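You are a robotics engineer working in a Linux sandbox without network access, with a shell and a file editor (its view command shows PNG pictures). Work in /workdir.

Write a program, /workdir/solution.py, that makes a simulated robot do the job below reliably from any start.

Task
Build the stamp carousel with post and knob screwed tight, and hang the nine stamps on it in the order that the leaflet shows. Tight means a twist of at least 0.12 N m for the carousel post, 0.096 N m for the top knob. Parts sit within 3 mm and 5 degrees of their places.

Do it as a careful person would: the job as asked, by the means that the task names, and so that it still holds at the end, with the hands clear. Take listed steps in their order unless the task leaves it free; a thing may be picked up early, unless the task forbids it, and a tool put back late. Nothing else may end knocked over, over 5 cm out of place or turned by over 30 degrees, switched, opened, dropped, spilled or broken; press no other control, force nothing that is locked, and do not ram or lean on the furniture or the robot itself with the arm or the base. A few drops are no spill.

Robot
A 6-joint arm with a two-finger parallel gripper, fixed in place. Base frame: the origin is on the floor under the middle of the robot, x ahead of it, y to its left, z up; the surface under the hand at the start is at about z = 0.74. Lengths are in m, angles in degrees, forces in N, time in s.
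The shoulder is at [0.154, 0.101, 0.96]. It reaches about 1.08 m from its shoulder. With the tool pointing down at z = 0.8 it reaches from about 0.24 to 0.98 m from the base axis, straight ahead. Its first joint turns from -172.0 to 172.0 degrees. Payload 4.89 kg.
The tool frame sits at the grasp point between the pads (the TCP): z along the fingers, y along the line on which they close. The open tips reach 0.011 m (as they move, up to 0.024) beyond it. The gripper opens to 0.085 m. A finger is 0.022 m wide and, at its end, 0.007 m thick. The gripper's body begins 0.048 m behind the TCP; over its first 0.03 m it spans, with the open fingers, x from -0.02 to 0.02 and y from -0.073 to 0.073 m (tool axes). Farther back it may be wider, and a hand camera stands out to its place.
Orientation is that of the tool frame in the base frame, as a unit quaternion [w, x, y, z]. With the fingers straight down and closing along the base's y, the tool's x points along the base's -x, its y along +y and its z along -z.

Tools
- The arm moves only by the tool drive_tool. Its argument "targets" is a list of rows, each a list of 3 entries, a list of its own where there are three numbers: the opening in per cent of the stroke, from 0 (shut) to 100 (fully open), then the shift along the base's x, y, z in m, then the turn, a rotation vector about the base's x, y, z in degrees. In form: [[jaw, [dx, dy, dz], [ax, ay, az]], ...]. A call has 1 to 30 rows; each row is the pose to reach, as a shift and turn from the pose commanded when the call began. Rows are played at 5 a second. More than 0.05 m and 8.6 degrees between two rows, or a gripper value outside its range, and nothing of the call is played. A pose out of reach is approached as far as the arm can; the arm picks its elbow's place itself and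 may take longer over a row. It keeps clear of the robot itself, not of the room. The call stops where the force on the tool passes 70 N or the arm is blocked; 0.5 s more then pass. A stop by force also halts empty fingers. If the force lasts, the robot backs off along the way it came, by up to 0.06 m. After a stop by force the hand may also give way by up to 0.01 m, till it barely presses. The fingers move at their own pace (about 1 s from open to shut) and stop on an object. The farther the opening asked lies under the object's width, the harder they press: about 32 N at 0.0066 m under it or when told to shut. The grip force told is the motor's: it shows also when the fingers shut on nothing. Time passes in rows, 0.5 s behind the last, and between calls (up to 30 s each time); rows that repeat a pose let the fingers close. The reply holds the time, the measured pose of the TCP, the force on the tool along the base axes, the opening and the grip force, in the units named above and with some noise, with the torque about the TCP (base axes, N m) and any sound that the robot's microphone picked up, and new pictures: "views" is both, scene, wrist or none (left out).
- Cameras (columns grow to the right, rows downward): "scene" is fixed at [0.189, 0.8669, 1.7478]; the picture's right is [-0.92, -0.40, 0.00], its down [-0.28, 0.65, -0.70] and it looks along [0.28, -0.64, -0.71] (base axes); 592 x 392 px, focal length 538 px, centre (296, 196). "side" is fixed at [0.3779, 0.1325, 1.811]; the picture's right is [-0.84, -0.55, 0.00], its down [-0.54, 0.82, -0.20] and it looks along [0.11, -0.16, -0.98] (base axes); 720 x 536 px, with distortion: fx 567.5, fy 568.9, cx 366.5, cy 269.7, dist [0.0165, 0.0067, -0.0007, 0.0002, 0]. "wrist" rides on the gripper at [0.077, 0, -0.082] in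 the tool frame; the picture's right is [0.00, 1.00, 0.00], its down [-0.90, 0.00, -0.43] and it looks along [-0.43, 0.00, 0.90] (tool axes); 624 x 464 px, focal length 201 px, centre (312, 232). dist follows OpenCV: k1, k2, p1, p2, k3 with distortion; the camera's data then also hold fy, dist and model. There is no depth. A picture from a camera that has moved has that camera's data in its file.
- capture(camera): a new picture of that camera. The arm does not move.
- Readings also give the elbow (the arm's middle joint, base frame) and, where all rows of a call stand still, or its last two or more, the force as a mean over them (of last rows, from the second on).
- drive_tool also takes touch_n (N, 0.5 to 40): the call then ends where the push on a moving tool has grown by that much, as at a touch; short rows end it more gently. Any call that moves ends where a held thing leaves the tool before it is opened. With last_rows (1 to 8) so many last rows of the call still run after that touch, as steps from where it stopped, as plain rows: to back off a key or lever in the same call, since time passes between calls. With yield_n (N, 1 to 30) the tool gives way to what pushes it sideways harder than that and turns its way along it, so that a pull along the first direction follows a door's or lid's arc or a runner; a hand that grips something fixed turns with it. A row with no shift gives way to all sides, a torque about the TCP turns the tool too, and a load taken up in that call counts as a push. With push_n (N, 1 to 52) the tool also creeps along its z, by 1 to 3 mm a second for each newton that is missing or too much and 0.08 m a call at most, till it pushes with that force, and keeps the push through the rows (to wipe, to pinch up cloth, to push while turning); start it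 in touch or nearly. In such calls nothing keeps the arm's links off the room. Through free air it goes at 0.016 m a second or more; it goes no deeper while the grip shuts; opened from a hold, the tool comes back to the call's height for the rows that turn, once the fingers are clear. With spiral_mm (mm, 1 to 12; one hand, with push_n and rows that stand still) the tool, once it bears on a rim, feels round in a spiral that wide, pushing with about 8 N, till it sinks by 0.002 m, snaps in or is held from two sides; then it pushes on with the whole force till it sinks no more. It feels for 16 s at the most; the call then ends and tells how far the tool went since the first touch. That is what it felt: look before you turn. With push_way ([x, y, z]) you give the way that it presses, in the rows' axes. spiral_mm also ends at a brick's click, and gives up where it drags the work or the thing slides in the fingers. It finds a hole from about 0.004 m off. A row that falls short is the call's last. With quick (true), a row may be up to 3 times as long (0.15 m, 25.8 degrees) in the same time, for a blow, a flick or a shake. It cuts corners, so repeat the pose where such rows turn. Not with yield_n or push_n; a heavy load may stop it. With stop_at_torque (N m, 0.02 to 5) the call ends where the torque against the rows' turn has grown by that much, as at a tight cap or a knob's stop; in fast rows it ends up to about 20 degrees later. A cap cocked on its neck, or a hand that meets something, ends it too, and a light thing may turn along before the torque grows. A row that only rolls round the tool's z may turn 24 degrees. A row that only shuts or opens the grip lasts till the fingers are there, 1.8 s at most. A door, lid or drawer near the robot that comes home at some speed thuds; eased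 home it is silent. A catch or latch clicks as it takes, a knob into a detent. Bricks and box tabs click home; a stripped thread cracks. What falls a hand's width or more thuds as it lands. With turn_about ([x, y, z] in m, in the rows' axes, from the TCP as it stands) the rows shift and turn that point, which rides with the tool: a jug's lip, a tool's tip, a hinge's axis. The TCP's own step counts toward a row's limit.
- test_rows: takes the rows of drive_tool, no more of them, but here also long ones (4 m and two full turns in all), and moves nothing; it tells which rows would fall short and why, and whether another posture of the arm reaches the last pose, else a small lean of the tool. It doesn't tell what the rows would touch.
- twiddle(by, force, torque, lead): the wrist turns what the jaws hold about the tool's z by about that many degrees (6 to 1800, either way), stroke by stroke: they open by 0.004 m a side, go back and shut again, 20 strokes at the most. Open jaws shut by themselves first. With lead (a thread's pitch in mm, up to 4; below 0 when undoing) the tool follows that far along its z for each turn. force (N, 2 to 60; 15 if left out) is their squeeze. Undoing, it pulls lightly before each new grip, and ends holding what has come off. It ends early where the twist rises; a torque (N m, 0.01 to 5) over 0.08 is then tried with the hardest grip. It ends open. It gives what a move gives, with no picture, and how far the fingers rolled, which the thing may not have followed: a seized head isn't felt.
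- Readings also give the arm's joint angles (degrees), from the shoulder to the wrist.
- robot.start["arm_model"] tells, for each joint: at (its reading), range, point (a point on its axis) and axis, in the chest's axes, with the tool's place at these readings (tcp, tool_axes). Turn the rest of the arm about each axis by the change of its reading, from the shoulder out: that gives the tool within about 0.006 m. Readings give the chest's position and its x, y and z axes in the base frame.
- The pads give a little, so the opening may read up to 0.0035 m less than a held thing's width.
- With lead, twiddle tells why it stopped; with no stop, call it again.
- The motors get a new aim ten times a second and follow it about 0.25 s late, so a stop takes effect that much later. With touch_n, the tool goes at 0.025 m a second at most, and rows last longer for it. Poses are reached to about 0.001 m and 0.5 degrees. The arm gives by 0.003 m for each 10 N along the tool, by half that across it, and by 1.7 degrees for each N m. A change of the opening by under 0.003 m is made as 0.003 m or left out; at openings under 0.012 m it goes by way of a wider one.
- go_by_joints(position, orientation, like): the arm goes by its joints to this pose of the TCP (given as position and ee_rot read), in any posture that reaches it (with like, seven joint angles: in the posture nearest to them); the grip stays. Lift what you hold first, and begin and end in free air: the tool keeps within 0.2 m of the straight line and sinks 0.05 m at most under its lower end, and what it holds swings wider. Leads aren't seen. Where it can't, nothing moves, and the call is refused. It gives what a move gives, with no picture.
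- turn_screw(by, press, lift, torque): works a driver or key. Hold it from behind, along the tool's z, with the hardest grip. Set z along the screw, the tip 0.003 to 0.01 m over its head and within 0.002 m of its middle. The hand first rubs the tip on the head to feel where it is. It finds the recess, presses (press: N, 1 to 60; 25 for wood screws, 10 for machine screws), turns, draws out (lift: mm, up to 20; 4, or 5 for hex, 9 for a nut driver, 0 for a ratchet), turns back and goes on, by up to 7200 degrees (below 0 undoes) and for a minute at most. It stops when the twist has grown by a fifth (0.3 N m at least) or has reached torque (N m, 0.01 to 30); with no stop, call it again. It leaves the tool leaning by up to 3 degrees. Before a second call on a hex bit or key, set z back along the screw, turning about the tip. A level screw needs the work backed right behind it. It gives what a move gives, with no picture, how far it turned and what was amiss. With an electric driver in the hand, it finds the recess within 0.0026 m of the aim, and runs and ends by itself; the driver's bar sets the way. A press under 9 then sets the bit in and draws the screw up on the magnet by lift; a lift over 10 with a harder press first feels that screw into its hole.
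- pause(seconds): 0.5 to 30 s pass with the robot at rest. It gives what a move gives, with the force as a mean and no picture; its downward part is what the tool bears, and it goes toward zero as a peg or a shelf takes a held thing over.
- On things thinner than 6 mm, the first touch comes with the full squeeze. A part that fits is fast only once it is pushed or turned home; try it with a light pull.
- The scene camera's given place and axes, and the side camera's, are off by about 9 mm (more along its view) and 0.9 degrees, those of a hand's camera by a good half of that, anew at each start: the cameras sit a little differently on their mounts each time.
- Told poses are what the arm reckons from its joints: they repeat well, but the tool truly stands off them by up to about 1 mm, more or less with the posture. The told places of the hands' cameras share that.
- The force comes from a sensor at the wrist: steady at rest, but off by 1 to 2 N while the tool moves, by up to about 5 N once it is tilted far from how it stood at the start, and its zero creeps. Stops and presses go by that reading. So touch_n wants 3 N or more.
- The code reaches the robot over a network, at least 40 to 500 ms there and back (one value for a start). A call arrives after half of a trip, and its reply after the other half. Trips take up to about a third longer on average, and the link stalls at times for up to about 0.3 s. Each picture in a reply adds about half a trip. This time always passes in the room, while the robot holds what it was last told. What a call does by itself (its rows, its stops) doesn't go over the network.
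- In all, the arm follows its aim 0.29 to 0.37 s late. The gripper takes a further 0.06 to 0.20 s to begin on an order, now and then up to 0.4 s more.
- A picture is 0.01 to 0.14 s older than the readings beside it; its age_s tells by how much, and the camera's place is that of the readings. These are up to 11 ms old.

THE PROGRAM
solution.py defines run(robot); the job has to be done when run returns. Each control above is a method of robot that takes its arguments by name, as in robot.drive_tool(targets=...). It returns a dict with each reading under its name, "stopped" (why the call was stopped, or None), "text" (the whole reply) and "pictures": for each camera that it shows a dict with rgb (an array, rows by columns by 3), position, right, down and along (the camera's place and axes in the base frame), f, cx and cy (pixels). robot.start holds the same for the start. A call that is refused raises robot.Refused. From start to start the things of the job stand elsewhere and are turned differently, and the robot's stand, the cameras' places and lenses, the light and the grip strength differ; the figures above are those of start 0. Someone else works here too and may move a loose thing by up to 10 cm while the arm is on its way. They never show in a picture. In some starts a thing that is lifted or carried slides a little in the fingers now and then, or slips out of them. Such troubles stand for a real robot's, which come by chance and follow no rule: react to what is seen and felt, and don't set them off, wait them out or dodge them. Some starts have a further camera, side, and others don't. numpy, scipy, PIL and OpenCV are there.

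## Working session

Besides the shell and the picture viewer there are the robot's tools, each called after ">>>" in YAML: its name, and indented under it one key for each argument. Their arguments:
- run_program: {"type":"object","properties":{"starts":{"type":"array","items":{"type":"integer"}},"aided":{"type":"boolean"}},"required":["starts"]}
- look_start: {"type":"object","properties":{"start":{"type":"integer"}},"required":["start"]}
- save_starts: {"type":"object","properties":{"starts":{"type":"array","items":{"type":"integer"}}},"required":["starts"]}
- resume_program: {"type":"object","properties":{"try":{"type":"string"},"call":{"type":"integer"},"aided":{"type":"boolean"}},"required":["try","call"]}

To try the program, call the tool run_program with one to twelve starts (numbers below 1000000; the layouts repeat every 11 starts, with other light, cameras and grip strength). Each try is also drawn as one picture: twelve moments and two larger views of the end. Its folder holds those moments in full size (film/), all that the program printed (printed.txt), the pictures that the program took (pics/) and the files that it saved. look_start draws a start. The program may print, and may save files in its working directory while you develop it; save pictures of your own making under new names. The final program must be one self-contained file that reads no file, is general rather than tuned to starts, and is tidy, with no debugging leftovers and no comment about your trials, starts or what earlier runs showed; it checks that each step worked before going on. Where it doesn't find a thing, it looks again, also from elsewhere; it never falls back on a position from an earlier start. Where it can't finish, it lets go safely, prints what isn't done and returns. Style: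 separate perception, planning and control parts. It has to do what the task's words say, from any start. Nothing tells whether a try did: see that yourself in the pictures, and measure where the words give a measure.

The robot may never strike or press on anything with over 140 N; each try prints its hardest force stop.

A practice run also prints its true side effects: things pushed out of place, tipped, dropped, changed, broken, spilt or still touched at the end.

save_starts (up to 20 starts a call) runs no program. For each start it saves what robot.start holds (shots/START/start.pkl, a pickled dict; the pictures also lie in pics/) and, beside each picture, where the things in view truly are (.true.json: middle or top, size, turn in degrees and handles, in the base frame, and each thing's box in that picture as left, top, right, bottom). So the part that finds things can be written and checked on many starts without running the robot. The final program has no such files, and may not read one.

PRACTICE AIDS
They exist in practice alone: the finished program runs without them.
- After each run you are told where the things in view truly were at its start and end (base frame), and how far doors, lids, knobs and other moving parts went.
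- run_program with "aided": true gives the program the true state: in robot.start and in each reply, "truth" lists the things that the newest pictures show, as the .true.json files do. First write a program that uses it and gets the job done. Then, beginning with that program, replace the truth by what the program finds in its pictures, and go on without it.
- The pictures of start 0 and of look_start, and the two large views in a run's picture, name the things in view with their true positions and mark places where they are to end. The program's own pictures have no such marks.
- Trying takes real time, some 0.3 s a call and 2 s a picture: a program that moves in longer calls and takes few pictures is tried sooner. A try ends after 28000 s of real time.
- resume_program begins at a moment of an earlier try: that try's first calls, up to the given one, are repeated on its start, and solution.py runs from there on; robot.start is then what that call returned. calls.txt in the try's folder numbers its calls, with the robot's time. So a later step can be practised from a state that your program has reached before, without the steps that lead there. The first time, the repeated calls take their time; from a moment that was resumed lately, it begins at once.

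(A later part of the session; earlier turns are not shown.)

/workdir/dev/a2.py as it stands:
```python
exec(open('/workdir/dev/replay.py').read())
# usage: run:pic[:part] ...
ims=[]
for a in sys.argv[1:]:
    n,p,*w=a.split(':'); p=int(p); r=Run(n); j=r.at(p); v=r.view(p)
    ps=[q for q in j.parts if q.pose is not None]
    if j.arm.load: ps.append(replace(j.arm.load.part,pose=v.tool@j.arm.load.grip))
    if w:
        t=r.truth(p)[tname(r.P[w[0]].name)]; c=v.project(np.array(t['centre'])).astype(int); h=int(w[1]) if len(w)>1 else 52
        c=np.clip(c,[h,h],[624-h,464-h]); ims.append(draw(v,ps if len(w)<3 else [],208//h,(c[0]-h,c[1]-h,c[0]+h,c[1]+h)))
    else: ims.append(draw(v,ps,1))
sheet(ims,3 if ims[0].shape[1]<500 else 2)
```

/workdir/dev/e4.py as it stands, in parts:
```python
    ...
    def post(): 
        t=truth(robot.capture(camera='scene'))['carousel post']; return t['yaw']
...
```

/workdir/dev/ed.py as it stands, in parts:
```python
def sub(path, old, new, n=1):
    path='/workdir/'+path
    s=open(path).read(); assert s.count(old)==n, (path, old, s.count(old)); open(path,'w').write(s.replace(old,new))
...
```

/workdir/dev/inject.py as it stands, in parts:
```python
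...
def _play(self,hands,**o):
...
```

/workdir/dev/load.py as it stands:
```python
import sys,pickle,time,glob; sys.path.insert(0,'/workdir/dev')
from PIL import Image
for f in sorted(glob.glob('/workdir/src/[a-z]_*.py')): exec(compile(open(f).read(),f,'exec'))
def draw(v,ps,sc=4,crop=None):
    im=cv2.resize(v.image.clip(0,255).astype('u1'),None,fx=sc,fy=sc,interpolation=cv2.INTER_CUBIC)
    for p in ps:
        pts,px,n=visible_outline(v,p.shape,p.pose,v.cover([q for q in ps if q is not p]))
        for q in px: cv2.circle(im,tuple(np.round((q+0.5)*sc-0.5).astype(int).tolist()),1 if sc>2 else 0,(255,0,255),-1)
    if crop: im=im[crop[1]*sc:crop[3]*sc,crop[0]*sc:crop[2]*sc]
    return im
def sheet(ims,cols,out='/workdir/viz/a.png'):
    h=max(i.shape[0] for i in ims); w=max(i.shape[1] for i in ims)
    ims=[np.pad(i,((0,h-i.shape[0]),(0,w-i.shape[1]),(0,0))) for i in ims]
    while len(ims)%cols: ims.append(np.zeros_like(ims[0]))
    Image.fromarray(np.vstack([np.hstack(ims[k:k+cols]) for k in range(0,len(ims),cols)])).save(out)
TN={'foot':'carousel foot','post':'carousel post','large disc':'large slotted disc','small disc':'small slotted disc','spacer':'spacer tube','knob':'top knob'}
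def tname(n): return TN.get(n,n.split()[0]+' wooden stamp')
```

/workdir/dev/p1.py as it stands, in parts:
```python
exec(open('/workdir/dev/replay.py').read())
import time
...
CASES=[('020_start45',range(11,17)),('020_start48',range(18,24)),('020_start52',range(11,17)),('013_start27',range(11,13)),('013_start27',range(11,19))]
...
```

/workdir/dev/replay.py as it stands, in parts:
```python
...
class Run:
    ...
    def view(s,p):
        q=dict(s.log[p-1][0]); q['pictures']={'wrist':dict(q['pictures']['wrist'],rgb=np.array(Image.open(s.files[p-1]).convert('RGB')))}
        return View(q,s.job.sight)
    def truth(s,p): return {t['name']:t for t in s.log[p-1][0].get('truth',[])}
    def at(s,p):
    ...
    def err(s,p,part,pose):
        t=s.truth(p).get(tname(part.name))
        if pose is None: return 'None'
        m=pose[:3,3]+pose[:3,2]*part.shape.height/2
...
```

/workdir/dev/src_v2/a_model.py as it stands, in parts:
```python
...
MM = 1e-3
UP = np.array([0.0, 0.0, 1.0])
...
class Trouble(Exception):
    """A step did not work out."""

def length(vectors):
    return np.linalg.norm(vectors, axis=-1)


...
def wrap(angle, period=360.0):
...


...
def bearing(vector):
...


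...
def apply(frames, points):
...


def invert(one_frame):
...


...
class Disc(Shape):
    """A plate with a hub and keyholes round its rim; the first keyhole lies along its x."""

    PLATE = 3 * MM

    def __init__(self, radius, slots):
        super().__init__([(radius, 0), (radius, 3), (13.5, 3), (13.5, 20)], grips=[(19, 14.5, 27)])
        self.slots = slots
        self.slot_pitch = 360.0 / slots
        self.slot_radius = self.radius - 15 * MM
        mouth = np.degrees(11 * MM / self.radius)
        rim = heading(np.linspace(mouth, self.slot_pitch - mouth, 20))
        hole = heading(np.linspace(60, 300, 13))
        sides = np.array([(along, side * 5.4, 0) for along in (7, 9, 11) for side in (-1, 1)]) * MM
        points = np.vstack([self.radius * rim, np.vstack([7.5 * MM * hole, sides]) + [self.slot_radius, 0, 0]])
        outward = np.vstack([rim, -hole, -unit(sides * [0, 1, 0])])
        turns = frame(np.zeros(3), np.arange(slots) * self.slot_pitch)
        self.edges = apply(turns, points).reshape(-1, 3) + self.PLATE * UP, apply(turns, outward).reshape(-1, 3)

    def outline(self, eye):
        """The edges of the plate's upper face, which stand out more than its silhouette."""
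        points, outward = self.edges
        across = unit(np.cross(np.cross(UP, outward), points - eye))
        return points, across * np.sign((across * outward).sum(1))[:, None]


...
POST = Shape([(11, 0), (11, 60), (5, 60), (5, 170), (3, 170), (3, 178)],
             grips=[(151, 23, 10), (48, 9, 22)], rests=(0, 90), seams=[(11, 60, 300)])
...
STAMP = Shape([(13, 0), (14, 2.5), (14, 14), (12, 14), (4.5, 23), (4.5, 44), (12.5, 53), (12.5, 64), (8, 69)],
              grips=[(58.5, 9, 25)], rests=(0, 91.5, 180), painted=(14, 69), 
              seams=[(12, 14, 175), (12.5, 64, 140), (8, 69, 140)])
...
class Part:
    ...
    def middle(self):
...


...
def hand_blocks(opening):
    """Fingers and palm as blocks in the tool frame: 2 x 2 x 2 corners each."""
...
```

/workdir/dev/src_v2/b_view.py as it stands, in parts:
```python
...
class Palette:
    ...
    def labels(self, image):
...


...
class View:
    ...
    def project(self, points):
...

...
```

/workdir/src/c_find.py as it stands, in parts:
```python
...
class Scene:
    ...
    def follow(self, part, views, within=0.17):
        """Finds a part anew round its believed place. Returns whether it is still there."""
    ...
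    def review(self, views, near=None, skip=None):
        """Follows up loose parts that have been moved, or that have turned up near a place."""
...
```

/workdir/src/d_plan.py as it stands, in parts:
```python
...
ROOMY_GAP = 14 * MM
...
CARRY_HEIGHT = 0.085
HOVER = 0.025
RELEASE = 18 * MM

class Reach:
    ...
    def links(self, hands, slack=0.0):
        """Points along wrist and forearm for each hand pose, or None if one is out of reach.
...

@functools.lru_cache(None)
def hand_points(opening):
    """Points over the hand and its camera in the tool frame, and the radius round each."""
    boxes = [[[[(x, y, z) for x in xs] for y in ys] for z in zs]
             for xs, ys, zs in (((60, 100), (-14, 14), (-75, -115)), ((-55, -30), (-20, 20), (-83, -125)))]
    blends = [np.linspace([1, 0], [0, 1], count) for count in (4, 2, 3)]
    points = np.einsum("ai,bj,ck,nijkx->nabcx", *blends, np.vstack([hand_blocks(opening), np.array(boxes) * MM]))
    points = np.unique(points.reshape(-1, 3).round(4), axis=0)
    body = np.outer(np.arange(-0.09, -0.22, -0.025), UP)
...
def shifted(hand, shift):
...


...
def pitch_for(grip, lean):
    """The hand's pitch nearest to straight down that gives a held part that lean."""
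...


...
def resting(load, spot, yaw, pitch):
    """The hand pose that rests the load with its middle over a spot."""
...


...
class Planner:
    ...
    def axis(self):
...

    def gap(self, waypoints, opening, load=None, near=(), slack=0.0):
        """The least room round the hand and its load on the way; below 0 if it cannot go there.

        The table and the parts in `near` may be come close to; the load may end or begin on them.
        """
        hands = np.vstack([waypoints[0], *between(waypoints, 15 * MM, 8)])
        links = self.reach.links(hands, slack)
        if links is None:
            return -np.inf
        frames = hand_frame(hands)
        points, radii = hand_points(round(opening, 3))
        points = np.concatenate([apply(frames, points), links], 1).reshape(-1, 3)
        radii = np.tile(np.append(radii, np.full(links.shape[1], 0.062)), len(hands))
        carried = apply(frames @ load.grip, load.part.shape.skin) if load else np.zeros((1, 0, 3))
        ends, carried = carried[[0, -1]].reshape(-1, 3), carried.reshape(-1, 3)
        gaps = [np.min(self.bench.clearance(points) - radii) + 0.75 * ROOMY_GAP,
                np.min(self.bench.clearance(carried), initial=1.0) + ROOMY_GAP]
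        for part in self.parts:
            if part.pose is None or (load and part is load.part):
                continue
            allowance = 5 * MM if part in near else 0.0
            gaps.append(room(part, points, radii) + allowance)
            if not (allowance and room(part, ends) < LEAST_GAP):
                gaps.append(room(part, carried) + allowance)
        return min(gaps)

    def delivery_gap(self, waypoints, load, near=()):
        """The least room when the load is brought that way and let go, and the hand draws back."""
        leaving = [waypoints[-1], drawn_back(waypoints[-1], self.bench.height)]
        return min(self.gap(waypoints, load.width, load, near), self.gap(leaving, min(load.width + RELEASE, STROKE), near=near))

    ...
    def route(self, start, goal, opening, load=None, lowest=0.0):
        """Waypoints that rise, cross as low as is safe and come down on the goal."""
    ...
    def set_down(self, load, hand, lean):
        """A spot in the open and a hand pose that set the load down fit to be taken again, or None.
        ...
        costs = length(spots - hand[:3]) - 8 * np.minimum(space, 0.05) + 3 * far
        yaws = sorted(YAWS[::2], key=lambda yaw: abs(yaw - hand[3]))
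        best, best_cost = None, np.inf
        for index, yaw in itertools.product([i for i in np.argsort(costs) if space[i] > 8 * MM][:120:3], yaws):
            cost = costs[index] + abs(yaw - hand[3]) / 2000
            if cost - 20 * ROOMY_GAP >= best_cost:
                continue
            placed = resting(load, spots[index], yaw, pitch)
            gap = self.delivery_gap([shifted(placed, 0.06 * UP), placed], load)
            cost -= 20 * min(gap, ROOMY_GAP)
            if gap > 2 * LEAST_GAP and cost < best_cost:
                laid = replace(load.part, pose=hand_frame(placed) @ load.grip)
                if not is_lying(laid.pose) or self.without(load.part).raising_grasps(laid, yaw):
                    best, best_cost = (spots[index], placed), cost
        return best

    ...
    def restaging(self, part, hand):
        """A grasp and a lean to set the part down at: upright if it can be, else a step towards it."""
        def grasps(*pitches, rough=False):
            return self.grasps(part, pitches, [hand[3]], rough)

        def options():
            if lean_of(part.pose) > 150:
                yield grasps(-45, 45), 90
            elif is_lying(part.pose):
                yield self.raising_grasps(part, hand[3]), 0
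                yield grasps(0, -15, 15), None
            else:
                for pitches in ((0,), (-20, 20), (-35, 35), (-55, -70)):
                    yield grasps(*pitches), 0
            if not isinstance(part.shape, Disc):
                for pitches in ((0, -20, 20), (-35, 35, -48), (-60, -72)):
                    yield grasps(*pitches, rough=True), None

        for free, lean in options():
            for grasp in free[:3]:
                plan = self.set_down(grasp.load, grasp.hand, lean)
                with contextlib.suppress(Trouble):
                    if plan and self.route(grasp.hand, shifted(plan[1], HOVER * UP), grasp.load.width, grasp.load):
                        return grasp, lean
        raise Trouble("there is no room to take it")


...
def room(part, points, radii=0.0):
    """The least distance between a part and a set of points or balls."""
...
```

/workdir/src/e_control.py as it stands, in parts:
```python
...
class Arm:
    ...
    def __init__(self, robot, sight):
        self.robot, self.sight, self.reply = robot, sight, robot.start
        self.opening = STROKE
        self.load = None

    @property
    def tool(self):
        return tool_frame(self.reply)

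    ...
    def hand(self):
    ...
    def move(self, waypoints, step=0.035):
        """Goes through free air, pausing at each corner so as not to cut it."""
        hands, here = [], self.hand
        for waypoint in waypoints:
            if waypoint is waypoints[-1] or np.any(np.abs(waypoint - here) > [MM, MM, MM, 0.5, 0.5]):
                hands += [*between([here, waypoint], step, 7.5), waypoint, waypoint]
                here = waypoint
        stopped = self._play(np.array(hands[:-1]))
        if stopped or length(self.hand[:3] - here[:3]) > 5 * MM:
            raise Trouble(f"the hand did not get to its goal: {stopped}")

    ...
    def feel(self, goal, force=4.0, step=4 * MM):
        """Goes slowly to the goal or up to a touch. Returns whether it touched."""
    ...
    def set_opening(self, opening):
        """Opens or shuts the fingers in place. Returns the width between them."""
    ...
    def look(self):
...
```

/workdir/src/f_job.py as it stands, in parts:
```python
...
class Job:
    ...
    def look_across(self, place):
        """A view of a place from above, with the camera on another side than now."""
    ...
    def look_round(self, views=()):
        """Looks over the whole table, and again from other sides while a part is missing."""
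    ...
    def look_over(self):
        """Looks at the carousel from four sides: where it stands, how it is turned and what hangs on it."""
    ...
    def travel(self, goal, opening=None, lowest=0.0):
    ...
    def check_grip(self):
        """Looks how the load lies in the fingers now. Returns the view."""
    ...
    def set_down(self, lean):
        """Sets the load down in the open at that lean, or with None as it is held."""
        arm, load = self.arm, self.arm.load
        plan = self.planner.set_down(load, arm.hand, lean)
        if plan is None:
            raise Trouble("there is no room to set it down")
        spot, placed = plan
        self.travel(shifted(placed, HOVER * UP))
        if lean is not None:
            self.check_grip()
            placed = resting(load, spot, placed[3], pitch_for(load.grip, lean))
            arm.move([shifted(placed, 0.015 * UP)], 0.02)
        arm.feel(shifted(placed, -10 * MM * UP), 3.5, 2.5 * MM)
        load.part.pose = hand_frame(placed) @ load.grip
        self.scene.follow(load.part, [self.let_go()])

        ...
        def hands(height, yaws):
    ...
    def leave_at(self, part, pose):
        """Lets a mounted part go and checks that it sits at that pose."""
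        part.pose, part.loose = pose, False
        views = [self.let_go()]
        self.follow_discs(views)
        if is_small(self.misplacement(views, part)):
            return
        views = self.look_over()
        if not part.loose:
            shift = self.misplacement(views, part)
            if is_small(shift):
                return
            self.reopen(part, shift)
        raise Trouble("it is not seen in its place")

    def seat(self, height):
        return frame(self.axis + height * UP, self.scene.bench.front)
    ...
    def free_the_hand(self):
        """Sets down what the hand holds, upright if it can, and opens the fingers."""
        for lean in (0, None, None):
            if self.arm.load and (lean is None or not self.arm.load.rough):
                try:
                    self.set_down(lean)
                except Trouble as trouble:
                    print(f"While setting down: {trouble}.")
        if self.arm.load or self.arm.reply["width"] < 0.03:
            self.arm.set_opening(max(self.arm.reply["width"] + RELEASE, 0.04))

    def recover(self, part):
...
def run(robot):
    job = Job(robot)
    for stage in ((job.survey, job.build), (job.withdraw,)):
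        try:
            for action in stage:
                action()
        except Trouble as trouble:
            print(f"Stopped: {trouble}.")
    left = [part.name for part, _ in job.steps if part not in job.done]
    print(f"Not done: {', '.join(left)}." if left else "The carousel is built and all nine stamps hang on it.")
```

```bash
cd /workdir && cat > dev/q1.py <<'E'
exec(open('/workdir/dev/replay.py').read())
r=Run('020_start47'); j=r.at(109); st=r.P['orange']
st.pose=r.log[109][1] and st.pose
v=r.view(109); j.scene.follow(st,[v])
print(r.err(109,st,st.pose))
g,lean=j.planner.restaging(st,j.arm.hand); print(g.hand,lean,g.load.width,g.height)
load=replace(g.load,width=0.0273); st.pose=None
plan=j.planner.set_down(load,g.hand,None); print(plan)
w=j.planner.route(g.hand,shifted(plan[1],HOVER*UP),load.width,load)
print(np.round(w,3))
print([j.planner.gap([a,b],load.width,load) for a,b in zip([g.hand]+w,w)])
print([(p.name,p.pose is not None and p.middle.round(3).tolist()) for p in j.parts])
E
python3 dev/q1.py
```

```text
NoneTraceback (most recent call last):
  File "/workdir/dev/q1.py", line 6, in <module>
    g,lean=j.planner.restaging(st,j.arm.hand); print(g.hand,lean,g.load.width,g.height)
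           ~~~~~~~~~~~~~~~~~~~^^^^^^^^^^^^^^^
  File "/workdir/src/d_plan.py", line 316, in restaging
    for free, lean in options():
                      ~~~~~~~^^
  File "/workdir/src/d_plan.py", line 304, in options
    if lean_of(part.pose) > 150:
       ~~~~~~~^^^^^^^^^^^
  File "/workdir/src/a_model.py", line 93, in lean_of
    return np.degrees(np.arccos(np.clip(one_frame[2, 2], -1, 1)))
                                        ~~~~~~~~~^^^^^^
TypeError: 'NoneType' object is not subscriptable
```

```bash
cd /workdir && cat > dev/q1.py <<'E'
exec(open('/workdir/dev/replay.py').read())
r=Run('020_start47'); j=r.at(109); st=r.P['orange']
print(r.err(109,st,st.pose))
g,lean=j.planner.restaging(st,j.arm.hand); print(g.hand,lean,g.load.width,g.height)
load=replace(g.load,width=0.0273); st.pose=None
plan=j.planner.set_down(load,g.hand,None); print(plan)
w=j.planner.route(g.hand,shifted(plan[1],HOVER*UP),load.width,load)
print(np.round(w,3))
print([j.planner.gap([a,b],load.width,load) for a,b in zip([g.hand]+w,w)])
print([(p.name,p.pose is not None and p.middle.round(3).tolist()) for p in j.parts])
E
python3 dev/q1.py; ls runs/020_start47 runs/020_start47/film; cat runs/020_start47/printed.txt | cut -c1-330 | head -30
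```

```text
[0.7282, -0.1122, 0.7696] lean 72 ERR [0.2, 1.8, 0.6] tilt 72
[ 0.72152517 -0.14191413  0.77670727 77.3514997  20.        ] None 0.028 0.008280000000000001
(array([0.75334686, 0.16668777, 0.7464038 ]), array([  0.76858648,   0.14029197,   0.7768579 , 120.        ,
        20.        ]))
[[ 7.2200e-01 -1.4200e-01  8.9700e-01  7.7351e+01  2.0000e+01]
 [ 5.9700e-01  2.4000e-02  8.9700e-01  9.8676e+01  2.0000e+01]
 [ 7.6900e-01  1.4000e-01  8.9700e-01  1.2000e+02  2.0000e+01]
 [ 7.6900e-01  1.4000e-01  8.0200e-01  1.2000e+02  2.0000e+01]]
[np.float64(-0.0014383618795168448), np.float64(0.021292376440807493), np.float64(0.016934834299311363), np.float64(0.0192742785194472)]
[('foot', [0.748, -0.048, 0.761]), ('large disc', [0.748, -0.048, 0.838]), ('small disc', [0.705, -0.216, 0.756]), ('blue stamp', [0.726, 0.019, 0.819]), ('green stamp', [0.804, -0.006, 0.819]), ('yellow stamp', [0.805, -0.088, 0.819]), ('orange stamp', False), ('red stamp', [0.886, -0.118, 0.781]), ('white stamp', [0.602, 0.294, 0.781]), ('teal stamp', [0.602, -0.29, 0.781]), ('purple stamp', [0.734, -0.335, 0.781]), ('pink stamp', [0.594, 0.145, 0.781]), ('spacer', [0.642, 0.104, 0.781]), ('knob', [0.883, -0.32, 0.759]), ('post', [0.748, -0.048, 0.857]), ('peg', [0.843, -0.162, 0.751])]
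runs/020_start47:
calls.txt
film
film.png
log.pkl
log.txt
pics
printed.txt
solution.py

runs/020_start47/film:
00_0s.png
01_91s.png
02_147s.png
03_441s.png
04_847s.png
05_1301s.png
06_1605s.png
07_2194s.png
08_2994s.png
09_3873s.png
10_4292s.png
11_4836s.png
post: it slipped out of the fingers.
yellow stamp: it slipped out of the fingers.
orange stamp: it slipped out of the fingers.
orange stamp: it could not be made out for sure.
orange stamp: it could not be made out for sure.
orange stamp: the hand did not get to its goal: stopped in row 12: the force on the tool passed its limit at 103 N (the readings are from after the stop); the commanded pose is now the measured one.
While setting down: the hand did not get to its goal: stopped in row 10: the force on the tool passed its limit at 96 N (the readings are from after the stop); the commanded pose is now the measured one.
While setting down: the hand did not get to its goal: stopped in row 9: the force on the tool passed its limit at 109 N (the readings are from after the stop); the commanded pose is now the measured one.
blue stamp: it could not be made out for sure.
blue stamp: the fingers met something on the way.
blue stamp: it could not be made out for sure.
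blue stamp: it has shifted too far in the fingers.
blue stamp: it is not seen in its place.
yellow stamp: it does not lie in the fingers as it should.
green stamp: the hand did not get to its goal: .
While setting down: the hand did not get to its goal: stopped in row 12: the force on the tool passed its limit at 82 N (the readings are from after the stop); the commanded pose is now the measured one.
While setting down: the hand did not get to its goal: .
While setting down: the hand did not get to its goal: stopped in row 11: the force on the tool passed its limit at 78 N (the readings are from after the stop); the commanded pose is now the measured one.
green stamp: it slipped out of the fingers.
green stamp: the robot refused: row 1 steps farther than a row can; nothing moved.
While setting down: the hand did not get to its goal: stopped in row 9: the force on the tool passed its limit at 80 N (the readings are from after the stop); the commanded pose is now the measured one.
While setting down: the hand did not get to its goal: stopped in row 10: the force on the tool passed its limit at 92 N (the readings are from after the stop); the commanded pose is now the measured one.
green stamp: it was not found.
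yellow stamp: the fingers met something on the way.
red stamp: it slipped out of the fingers.
spacer: it slipped out of the fingers.
small disc: it slipped out of the fingers.
orange stamp: the hand did not get to its goal: .
While setting down: it slipped out of the fingers.
knob: it slipped out of the fingers.
```

```bash
cd /workdir && cat > dev/q2.py <<'E'
exec(open('/workdir/dev/replay.py').read())
for n in sys.argv[1:]:
    r=Run(n); out=[]
    for p in range(1,len(r.log)+1):
        j=r.at(p)
        if j.arm.load and j.arm.load.part.shape is STAMP:
            h=j.arm.hand; v=h[:3]-j.axis
            out.append((j.arm.load.part.colour,p,round(h[3]),round(float(wrap(h[3]-bearing(v)+180))),round(h[2],3)))
    print(n,out)
print(len(hand_points(0.03)[0]))
E
python3 dev/q2.py 019_start34 019_start35 019_start36
```

```text
019_start34 [('orange', 18, -120, -69, np.float64(0.844)), ('teal', 21, -120, -96, np.float64(0.844)), ('blue', 28, -71, 0, np.float64(0.869)), ('green', 31, -143, 0, np.float64(0.87)), ('yellow', 34, -36, -180, np.float64(0.869)), ('orange', 37, -108, 180, np.float64(0.87)), ('red', 40, -179, -179, np.float64(0.87)), ('white', 57, 90, 180, np.float64(0.959)), ('teal', 60, 0, 180, np.float64(0.96)), ('purple', 63, 90, 0, np.float64(0.96)), ('pink', 66, 0, -1, np.float64(0.959))]
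019_start35 [('blue', 29, -72, 0, np.float64(0.869)), ('green', 32, -144, 0, np.float64(0.869)), ('yellow', 35, -36, -179, np.float64(0.869)), ('orange', 38, -109, 180, np.float64(0.869)), ('red', 41, -180, -180, np.float64(0.87)), ('white', 58, 85, -180, np.float64(0.959)), ('teal', 61, 0, 180, np.float64(0.959)), ('purple', 64, 90, 0, np.float64(0.959)), ('pink', 67, -1, 0, np.float64(0.959))]
019_start36 [('yellow', 19, -120, 168, np.float64(0.843)), ('blue', 25, -72, 0, np.float64(0.868)), ('green', 28, -144, 0, np.float64(0.868)), ('yellow', 31, -36, -180, np.float64(0.869)), ('orange', 34, -108, 180, np.float64(0.867)), ('red', 37, -180, -180, np.float64(0.868)), ('white', 53, 90, 180, np.float64(0.958)), ('teal', 56, 0, 180, np.float64(0.957)), ('purple', 59, -89, -180, np.float64(0.958)), ('pink', 62, -178, -180, np.float64(0.958))]
258
```

```bash
cd /workdir && for s in 35 36 37; do grep -A7 "== blue\|== green\|== yellow\|== orange\|== red\|== white\|== teal" runs/019_start$s/log.txt | grep "==\|drive_tool\|grip" | cut -c1-170; done | head -70
```

```text
 393.1 c116 p25 == blue stamp
 428.3 c131 p29  grip blue stamp 0.89 d [-1.2, 0.1, 0.0] th -0.0 w 0.0248 [0.6141, 0.0016, 0.8303] lean 0.1 ERR [0.1, -1.4, -0.7] tilt 1 yaw -28.0
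 444.1 c139 p30 == green stamp
 466.7 c149 p32  grip green stamp 0.85 d [0.7, 0.7, -0.3] th -0.2 w 0.0248 [0.7354, -0.0359, 0.8304] lean 0.5 ERR [0.4, -0.9, 0.4] tilt 0 yaw -159.0
 482.3 c157 p33 == yellow stamp
 504.1 c165 p35  grip yellow stamp 0.62 d [-0.3, -0.4, 0.8] th -0.4 w 0.0248 [0.7347, -0.1651, 0.8298] lean 0.6 ERR [0.7, -1.1, -1.2] tilt 1 yaw 77.0
 519.6 c173 p36 == orange stamp
 541.8 c183 p38  grip orange stamp 0.76 d [0.3, 0.0, 0.5] th 0.1 w 0.0248 [0.6137, -0.2023, 0.8302] lean 0.4 ERR [0.7, -1.3, -0.8] tilt 0 yaw -68.0
 557.4 c191 p39 == red stamp
 576.7 c199 p41  grip red stamp 0.84 d [0.7, 0.7, 0.0] th -0.1 w 0.0248 [0.5395, -0.101, 0.8307] lean 0.2 ERR [0.5, -1.0, -0.3] tilt 0 yaw 25.0
 592.4 c207 p42 == spacer
 930.1 c285 p56 == white stamp
 953.1 c295 p58  grip white stamp 0.73 d [0.8, 0.3, -0.3] th 0.1 w 0.0248 [0.6543, -0.0168, 0.9209] lean 0.3 ERR [0.3, -1.8, -0.1] tilt 1 yaw -91.0
 969.8 c304 p59 == teal stamp
 994.2 c314 p61  grip teal stamp 0.65 d [-1.1, -0.4, 0.6] th 0.4 w 0.0245 [0.7329, -0.1003, 0.9197] lean 0.1 ERR [-0.1, -1.3, -1.3] tilt 1 yaw 81.0
1007.0 c320 p62 == purple stamp
 520.6 c138 p23 == blue stamp
 543.8 c148 p25  grip blue stamp 0.87 d [0.0, -0.1, 0.3] th -0.0 w 0.0249 [0.7113, 0.0568, 0.8293] lean 0.3 ERR [-0.7, 0.8, -1.7] tilt 1 yaw 171.0
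 560.3 c156 p26 == green stamp
 581.0 c164 p28  grip green stamp 0.80 d [-0.2, -1.1, -0.6] th -0.5 w 0.0249 [0.8325, 0.0176, 0.8304] lean 0.3 ERR [-0.5, 1.6, -0.6] tilt 0 yaw 107.0
 594.2 c170 p29 == yellow stamp
 620.5 c180 p31  grip yellow stamp 0.69 d [0.9, -0.3, 1.2] th 0.7 w 0.0249 [0.8314, -0.1112, 0.8293] lean 0.5 ERR [-1.6, -0.2, -1.7] tilt 1 yaw -152.0
 637.1 c188 p32 == orange stamp
 662.0 c198 p34  grip orange stamp 0.77 d [-0.8, -1.1, 0.7] th 0.2 w 0.0244 [0.7103, -0.1503, 0.8281] lean 0.6 ERR [-0.7, 0.7, -1.9] tilt 0 yaw 86.0
 678.5 c206 p35 == red stamp
 703.1 c216 p37  grip red stamp 0.77 d [-1.4, -0.6, 0.6] th 0.4 w 0.0249 [0.6353, -0.0465, 0.8289] lean 0.3 ERR [-0.7, 1.5, -1.1] tilt 1 yaw 36.0
 711.6 c219 p37    drive_tool red stamp [0.6767, -0.0475, 0.8569] [1.2, -0.3, 0.7] 0.0249 stopped in row 8: the force on the tool changed by as much a  [] 
 717.1 c222 p38 == spacer
1045.5 c296 p51 == white stamp
1071.5 c305 p53  grip white stamp 0.76 d [0.4, 0.8, 0.7] th 0.2 w 0.0249 [0.7444, 0.0369, 0.9189] lean 0.3 ERR [-0.6, -0.1, -1.1] tilt 0 yaw 48.0
1087.8 c313 p54 == teal stamp
1111.7 c321 p56  grip teal stamp 0.77 d [0.9, 0.1, 1.3] th 0.0 w 0.0249 [0.8293, -0.0468, 0.9176] lean 0.3 ERR [-0.7, 0.2, -2.4] tilt 0 yaw 136.0
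1126.9 c328 p57 == purple stamp
 391.9 c114 p25 == blue stamp
 415.1 c124 p27  grip blue stamp 0.81 d [-0.0, 0.6, 0.0] th -0.1 w 0.0248 [0.6155, 0.1553, 0.8298] lean 0.5 ERR [1.5, 1.3, -1.2] tilt 1 yaw -90.0
 430.5 c132 p28 == green stamp
 450.5 c140 p30  grip green stamp 0.68 d [0.1, 0.1, 0.9] th 0.4 w 0.0248 [0.7375, 0.1169, 0.8285] lean 0.5 ERR [1.5, -0.1, -1.5] tilt 1 yaw -160.0
 485.9 c156 p35 == yellow stamp
 507.2 c165 p37  grip yellow stamp 0.73 d [0.9, -0.8, -0.2] th -0.1 w 0.0248 [0.7377, -0.011, 0.8297] lean 0.1 ERR [2.7, -0.0, -0.3] tilt 1 yaw -108.0
 522.5 c173 p38 == orange stamp
 546.1 c183 p40  grip orange stamp 0.80 d [-0.6, -0.5, -0.2] th -0.1 w 0.0248 [0.6146, -0.0501, 0.8301] lean 0.1 ERR [2.6, -0.1, -0.9] tilt 1 yaw -154.0
 558.9 c189 p41 == red stamp
 580.3 c199 p43  grip red stamp 0.52 d [-0.1, 0.8, 0.6] th -0.0 w 0.0248 [0.5404, 0.0555, 0.8286] lean 0.2 ERR [2.4, 0.5, -1.4] tilt 1 yaw -175.0
 597.0 c208 p44 == spacer
 997.9 c306 p62 == white stamp
1020.9 c314 p64  grip white stamp 0.63 d [-0.5, -1.1, -0.8] th -0.1 w 0.0248 [0.6529, 0.1381, 0.9203] lean 0.2 ERR [2.9, 0.1, 0.3] tilt 1 yaw 118.0
1031.7 c319 p64    drive_tool white stamp [0.6496, 0.0986, 0.9452] [0.1, 0.8, -0.1] 0.0248 stopped in row 8: the force on the tool changed by as much a  [] 
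1036.3 c322 p65 == teal stamp
1060.6 c332 p67  grip teal stamp 0.57 d [-0.9, 0.8, 0.1] th 0.2 w 0.0244 [0.7341, 0.0521, 0.9198] lean 0.2 ERR [2.1, 0.1, -1.2] tilt 1 yaw 100.0
1076.2 c340 p68 == purple stamp
```

```bash
cd /workdir && python3 dev/a2.py 019_start35:35 019_start35:36 && ls runs/019_start35/film
```

```text
00_0s.png
01_31s.png
02_82s.png
03_107s.png
04_233s.png
05_290s.png
06_380s.png
07_475s.png
08_588s.png
09_747s.png
10_929s.png
11_1115s.png
```

View /workdir/viz/a.png

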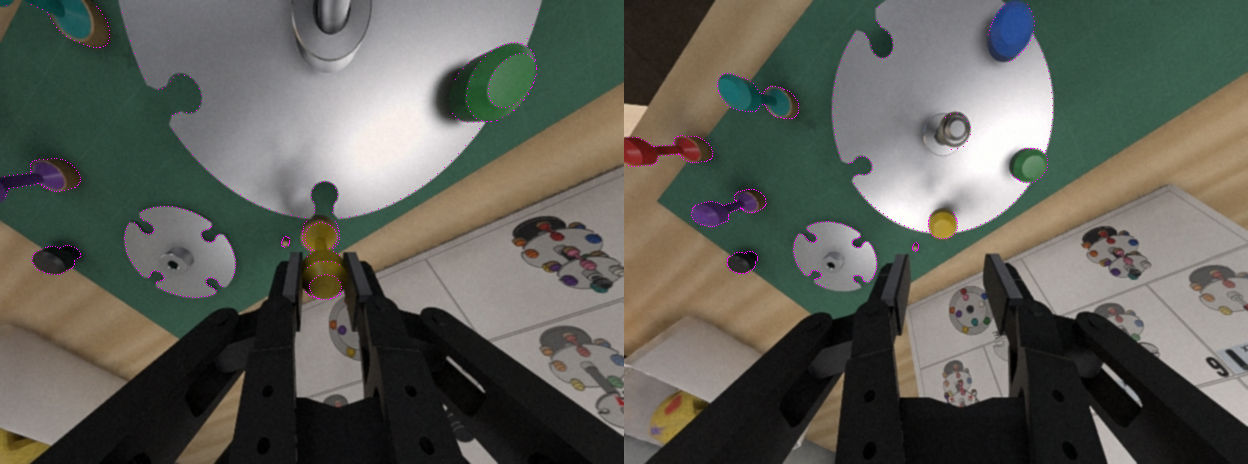

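```bash
cd /workdir && rm -rf dev/src_v3 && cp -r src dev/src_v3 && cat dev/ed.py && cat > /tmp/e1.py <<'E'
exec(open('/workdir/dev/ed.py').read())
sub(d,'''@functools.lru_cache(None)
def hand_points(opening):
    """Points over the hand and its camera in the tool frame, and the radius round each."""
    boxes = [[[[(x, y, z) for x in xs] for y in ys] for z in zs]
             for xs, ys, zs in (((60, 100), (-14, 14), (-75, -115)), ((-55, -30), (-20, 20), (-83, -125)))]
    blends = [np.linspace([1, 0], [0, 1], count) for count in (4, 2, 3)]
    points = np.einsum("ai,bj,ck,nijkx->nabcx", *blends, np.vstack([hand_blocks(opening), np.array(boxes) * MM]))
''','''def all_blocks(opening):
    """The hand's blocks, with those of its camera and its plug."""
    boxes = [[[[(x, y, z) for x in xs] for y in ys] for z in zs]
             for xs, ys, zs in (((60, 100), (-14, 14), (-75, -115)), ((-55, -30), (-20, 20), (-83, -125)))]
    return np.vstack([hand_blocks(opening), np.array(boxes) * MM])


@functools.lru_cache(None)
def hand_points(opening):
    """Points over the hand and its camera in the tool frame, and the radius round each."""
    blends = [np.linspace([1, 0], [0, 1], count) for count in (4, 2, 3)]
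    points = np.einsum("ai,bj,ck,nijkx->nabcx", *blends, all_blocks(opening))
''')
sub(d,'''        points = np.concatenate([apply(frames, points), links], 1).reshape(-1, 3)
        radii = np.tile(np.append(radii, np.full(links.shape[1], 0.062)), len(hands))
        carried = apply(frames @ load.grip, load.part.shape.skin) if load else np.zeros((1, 0, 3))
        ends, carried = carried[[0, -1]].reshape(-1, 3), carried.reshape(-1, 3)
''','''        points = np.concatenate([apply(frames, points), links], 1)
        radii = np.tile(np.append(radii, np.full(links.shape[1], 0.062)), len(hands))
        skin = load.part.shape.skin if load else np.zeros((0, 3))
        carried = apply(frames @ load.grip if load else frames, skin)
        wide = np.concatenate([points, carried[:, length(skin[:, :2]) > Disc.KEYHOLE]], 1)
        points, ends, carried = (array.reshape(-1, 3) for array in (points, carried[[0, -1]], carried))
''')
sub(d,'''                gaps.append(room(part, carried) + allowance)
        return min(gaps)
''','''                gaps.append(room(part, carried) + allowance)
            if isinstance(part.shape, Disc):
                gaps.append(room_past_rim(part, wide) + allowance)
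            elif part.shape is POST:
                gaps.append(room_round_rod(part, frames, opening) + allowance)
        return min(gaps)
''')
s=open(d).read()
s+='''

def room_past_rim(disc, tracks):
    """How far outside a disc's rim points pass its level; the plate is too thin to be caught by distances."""
    local = apply(invert(disc.pose), tracks) + 3 * MM * UP
    passing = local[:-1, :, 2] * local[1:, :, 2] < 0
    before, after = local[:-1][passing], local[1:][passing]
    level = before + (after - before) * before[:, 2:] / (before - after)[:, 2:]
    return np.min(length(level) - disc.shape.radius, initial=2 * ROOMY_GAP)


def room_round_rod(post, frames, opening):
    """The least distance between the hand's blocks and the post's rod, which would slip between its points."""
    rod = apply(invert(frames) @ post.pose, np.outer(np.linspace(0.06, POST.height - 4 * MM, 12), UP))[:, :, None]
    corners = all_blocks(opening).reshape(-1, 8, 3)
    return length(rod - np.clip(rod, corners.min(1), corners.max(1))).min() - 5.5 * MM
'''
open(d,'w').write(s)
sub(a,'''    PLATE = 3 * MM
''','''    PLATE, KEYHOLE = 3 * MM, 7.5 * MM
''')
sub(a,'7.5 * MM * hole','self.KEYHOLE * hole')
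E
python3 /tmp/e1.py && python3 dev/q1.py
```

```text
def sub(path, old, new, n=1):
    path='/workdir/'+path
    s=open(path).read(); assert s.count(old)==n, (path, old, s.count(old)); open(path,'w').write(s.replace(old,new))
a,b,c,d,e,f=('src/a_model.py','src/b_view.py','src/c_find.py','src/d_plan.py','src/e_control.py','src/f_job.py'); dbg='dev/debug.py'
[0.7282, -0.1122, 0.7696] lean 72 ERR [0.2, 1.8, 0.6] tilt 72
[ 0.72152517 -0.14191413  0.77670727 77.3514997  20.        ] None 0.028 0.008280000000000001
(array([0.75334686, 0.16668777, 0.7464038 ]), array([  0.76858648,   0.14029197,   0.7768579 , 120.        ,
        20.        ]))
[[ 7.2200e-01 -1.4200e-01  7.8300e-01  7.7351e+01  2.0000e+01]
 [ 7.0500e-01 -2.0000e-01  7.8300e-01  7.7351e+01  2.0000e+01]
 [ 7.0500e-01 -2.0000e-01  8.9700e-01  7.7351e+01  2.0000e+01]
 [ 8.8500e-01 -5.4000e-02  8.9700e-01  9.8676e+01  2.0000e+01]
 [ 7.6900e-01  1.4000e-01  8.9700e-01  1.2000e+02  2.0000e+01]
 [ 7.6900e-01  1.4000e-01  8.0200e-01  1.2000e+02  2.0000e+01]]
[np.float64(0.00013400082902383093), np.float64(0.00023954236271662467), np.float64(0.00023954236271662467), np.float64(0.014700888368713624), np.float64(0.02040509910909929), np.float64(0.0192742785194472)]
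[('foot', [0.748, -0.048, 0.761]), ('large disc', [0.748, -0.048, 0.838]), ('small disc', [0.705, -0.216, 0.756]), ('blue stamp', [0.726, 0.019, 0.819]), ('green stamp', [0.804, -0.006, 0.819]), ('yellow stamp', [0.805, -0.088, 0.819]), ('orange stamp', False), ('red stamp', [0.886, -0.118, 0.781]), ('white stamp', [0.602, 0.294, 0.781]), ('teal stamp', [0.602, -0.29, 0.781]), ('purple stamp', [0.734, -0.335, 0.781]), ('pink stamp', [0.594, 0.145, 0.781]), ('spacer', [0.642, 0.104, 0.781]), ('knob', [0.883, -0.32, 0.759]), ('post', [0.748, -0.048, 0.857]), ('peg', [0.843, -0.162, 0.751])]
```

```bash
cd /workdir && cat > /tmp/e2.py <<'E'
exec(open('/workdir/dev/ed.py').read())
sub(d,'HOVER = 0.025\n','')
sub(d,'shifted(plan[1], HOVER * UP)','shifted(plan[1], CARRY_HEIGHT * UP)')
sub(d,'[shifted(placed, 0.06 * UP), placed]','[shifted(placed, CARRY_HEIGHT * UP), placed]')
sub(f,'''        self.travel(shifted(placed, HOVER * UP))
        if lean is not None:
            self.check_grip()
            placed = resting(load, spot, placed[3], pitch_for(load.grip, lean))
            arm.move([shifted(placed, 0.015 * UP)], 0.02)
        arm.feel(shifted(placed, -10 * MM * UP), 3.5, 2.5 * MM)
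''','''        self.travel(shifted(placed, CARRY_HEIGHT * UP))
        if lean is not None:
            self.check_grip()
            placed = resting(load, spot, placed[3], pitch_for(load.grip, lean))
            arm.move([shifted(placed, CARRY_HEIGHT * UP)], 0.02)
        if arm.feel(shifted(placed, 0.015 * UP), 4.0, 5 * MM):
            arm.move([shifted(placed, CARRY_HEIGHT * UP)], 0.02)
            self.scene.review([arm.look()], spot, skip=load.part)
            raise Trouble("something lies where it was to be set down")
        arm.feel(shifted(placed, -10 * MM * UP), 3.5, 2.5 * MM)
''')
sub(f,'''        """Sets down what the hand holds, upright if it can, and opens the fingers."""
        for lean in (0, None, None):
            if self.arm.load and (lean is None or not self.arm.load.rough):
                try:
                    self.set_down(lean)
                except Trouble as trouble:
                    print(f"While setting down: {trouble}.")
        if self.arm.load or self.arm.reply["width"] < 0.03:
            self.arm.set_opening(max(self.arm.reply["width"] + RELEASE, 0.04))
''','''        """Sets down what the hand holds: upright if it can, else as it is held, else on what is right below."""
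        arm = self.arm
        for lean in (0, None, None):
            if arm.load and (lean is None or not arm.load.rough):
                with reporting("While setting down"):
                    self.set_down(lean)
        if arm.load:
            with reporting("While lowering"):
                arm.feel(shifted(arm.hand, (self.axis[2] + 0.025 - arm.hand[2]) * UP))
        if arm.load or arm.reply["width"] < 0.03:
            arm.set_opening(max(arm.reply["width"] + RELEASE, 0.04))
''')
sub(f,'''        try:
            views = self.look_over()
            if part.loose and part.pose is not None:
                views += self.look_across(part.middle)
                self.scene.follow(part, views, np.inf)
            self.look_round(views)
        except Trouble as trouble:
            print(f"While looking round: {trouble}.")
''','''        with reporting("While looking round"):
            views = self.look_over()
            if part.loose and part.pose is not None:
                views += self.look_across(part.middle)
                self.scene.follow(part, views, np.inf)
            self.look_round(views)
''')
sub(f,'''        try:
            for action in stage:
                action()
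        except Trouble as trouble:
            print(f"Stopped: {trouble}.")
''','''        with reporting("Stopped"):
            for action in stage:
                action()
''')
sub(a,'''def length(vectors):''','''@contextlib.contextmanager
def reporting(heading):
    """Prints a trouble that ends the block, and goes on after it."""
    try:
        yield
    except Trouble as trouble:
        print(f"{heading}: {trouble}.")


def length(vectors):''')
sub(a,'def reporting(heading)','def reporting(title)')
sub(a,'{heading}: {trouble}','{title}: {trouble}')
sub(e,'''        self.load = None

    @property
    def tool''','''        self.load = None
        self.bumped = False

    @property
    def tool''')
sub(e,'''        """Goes through free air, pausing at each corner so as not to cut it."""''','''        """Goes through free air, pausing at each corner so as not to cut it; by feel if the last move was stopped."""''')
sub(e,'''        stopped = self._play(np.array(hands[:-1]))
        if stopped or length(self.hand[:3] - here[:3]) > 5 * MM:
''','''        stopped = self._play(np.array(hands[:-1]), **({"touch_n": 15} if self.bumped else {}))
        self.bumped = bool(stopped) or length(self.hand[:3] - here[:3]) > 5 * MM
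        if self.bumped:
''')
E
python3 /tmp/e2.py && cat dev/p1.py; python3 dev/a2.py 020_start45:11:post:104:x 020_start45:13:post:104:x 020_start48:18:post:104:x 020_start52:12:post:104:x 013_start27:12:post:104:x 013_start27:14:post:104:x
```

```text
exec(open('/workdir/dev/replay.py').read())
import time
def true_pose(r,p,looks,part):
    t=r.truth(p)[tname(part.name)]; c=np.array(t['centre'])
    ps=frame(c,np.arange(0,360,1.0),t['tilt'])@frame(-part.shape.height/2*UP)
    return ps[np.argmax(likeness(looks,part,ps))]
CASES=[('020_start45',range(11,17)),('020_start48',range(18,24)),('020_start52',range(11,17)),('013_start27',range(11,13)),('013_start27',range(11,19))]
if __name__=='__main__':
  for n,pp in CASES:
    r=Run(n); j=r.at(pp[-1]); post=j.post; post.pose=None; views=[r.view(p) for p in pp]; others=j.scene.others(post)
    looks=[(v,v.cover(others)) for v in views]; T=true_pose(r,pp[-1],looks,post)
    fit,rt=rate(looks,post,T,True)
    print(n,'lik %.2f'%likeness(looks,post,T[None])[0],'free rate %.2f'%rt,'lik %.2f'%likeness(looks,post,fit[None])[0],r.err(pp[-1],post,fit))
    key=fit[:3,3]+key_height(POST)*fit[:3,2]
    places=r.bench.places(5*MM); keys=likely_keys(looks,post,others,(places[:,None]+np.outer(np.arange(8,81,5)*MM,UP)).reshape(-1,3),100000)
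    d=length(keys-key); print('   rank of key',np.flatnonzero(d<5*MM)[:3],len(keys))
```

View /workdir/viz/a.png

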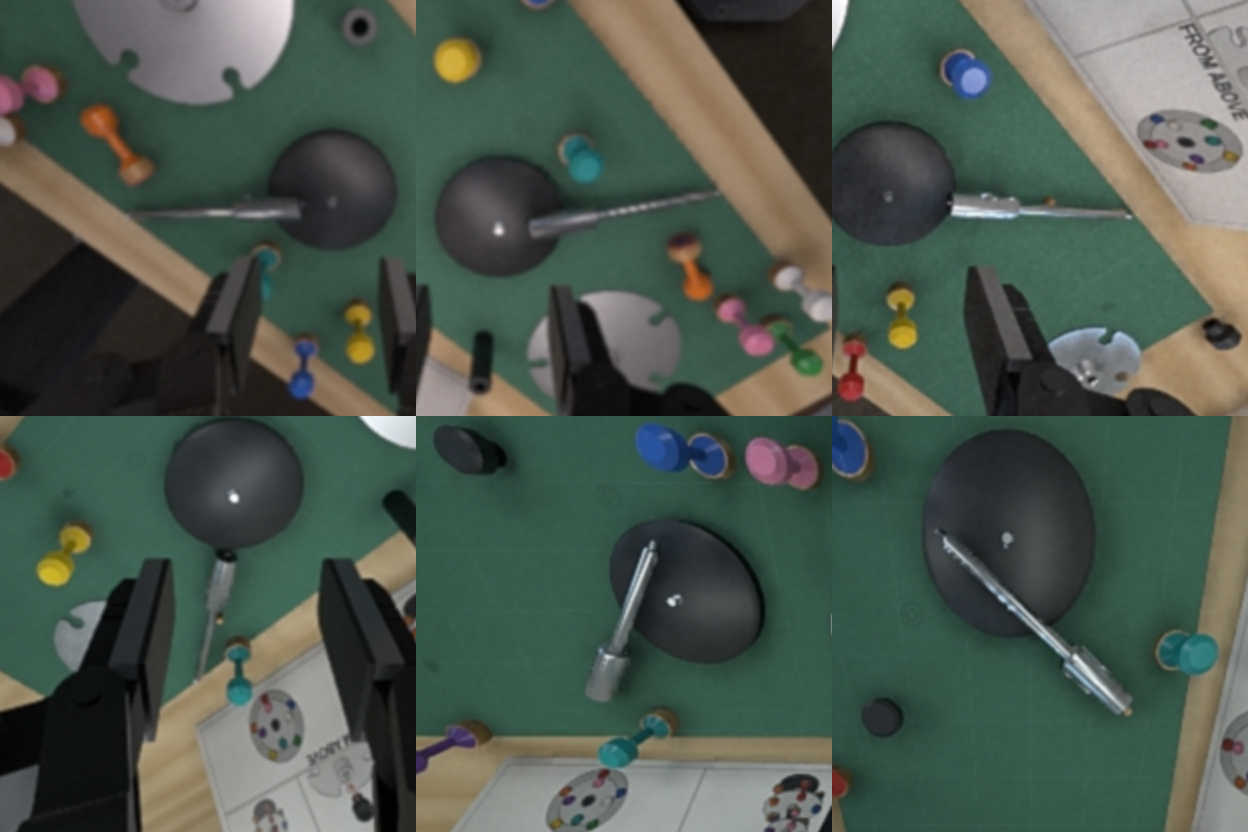

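```bash
cd /workdir && cat > dev/p2.py <<'E'
exec(open('/workdir/dev/p1.py').read().split("if __name__")[0])
ims=[]
for n,pp in CASES[:3]+CASES[4:]:
    r=Run(n)
    for p in list(pp)[:6]:
        j=r.at(pp[-1]); v=r.view(p); t=r.truth(p).get('carousel post') or r.truth(pp[-1])['carousel post']; c=v.project(np.array(t['centre'])).astype(int); h=100
        c=np.clip(c,[h,h],[624-h,464-h]); L=v.sight.palette.labels(v.image)
        pal=np.array([(0,120,0),(200,150,80),(0,0,0),(255,255,255)]+[(255,0,0)]*8+[(0,200,255)],'u1')
        ims.append(pal[L][c[1]-h:c[1]+h,c[0]-h:c[0]+h])
sheet(ims,6)
E
python3 dev/p2.py
```

```text
(no output)
```

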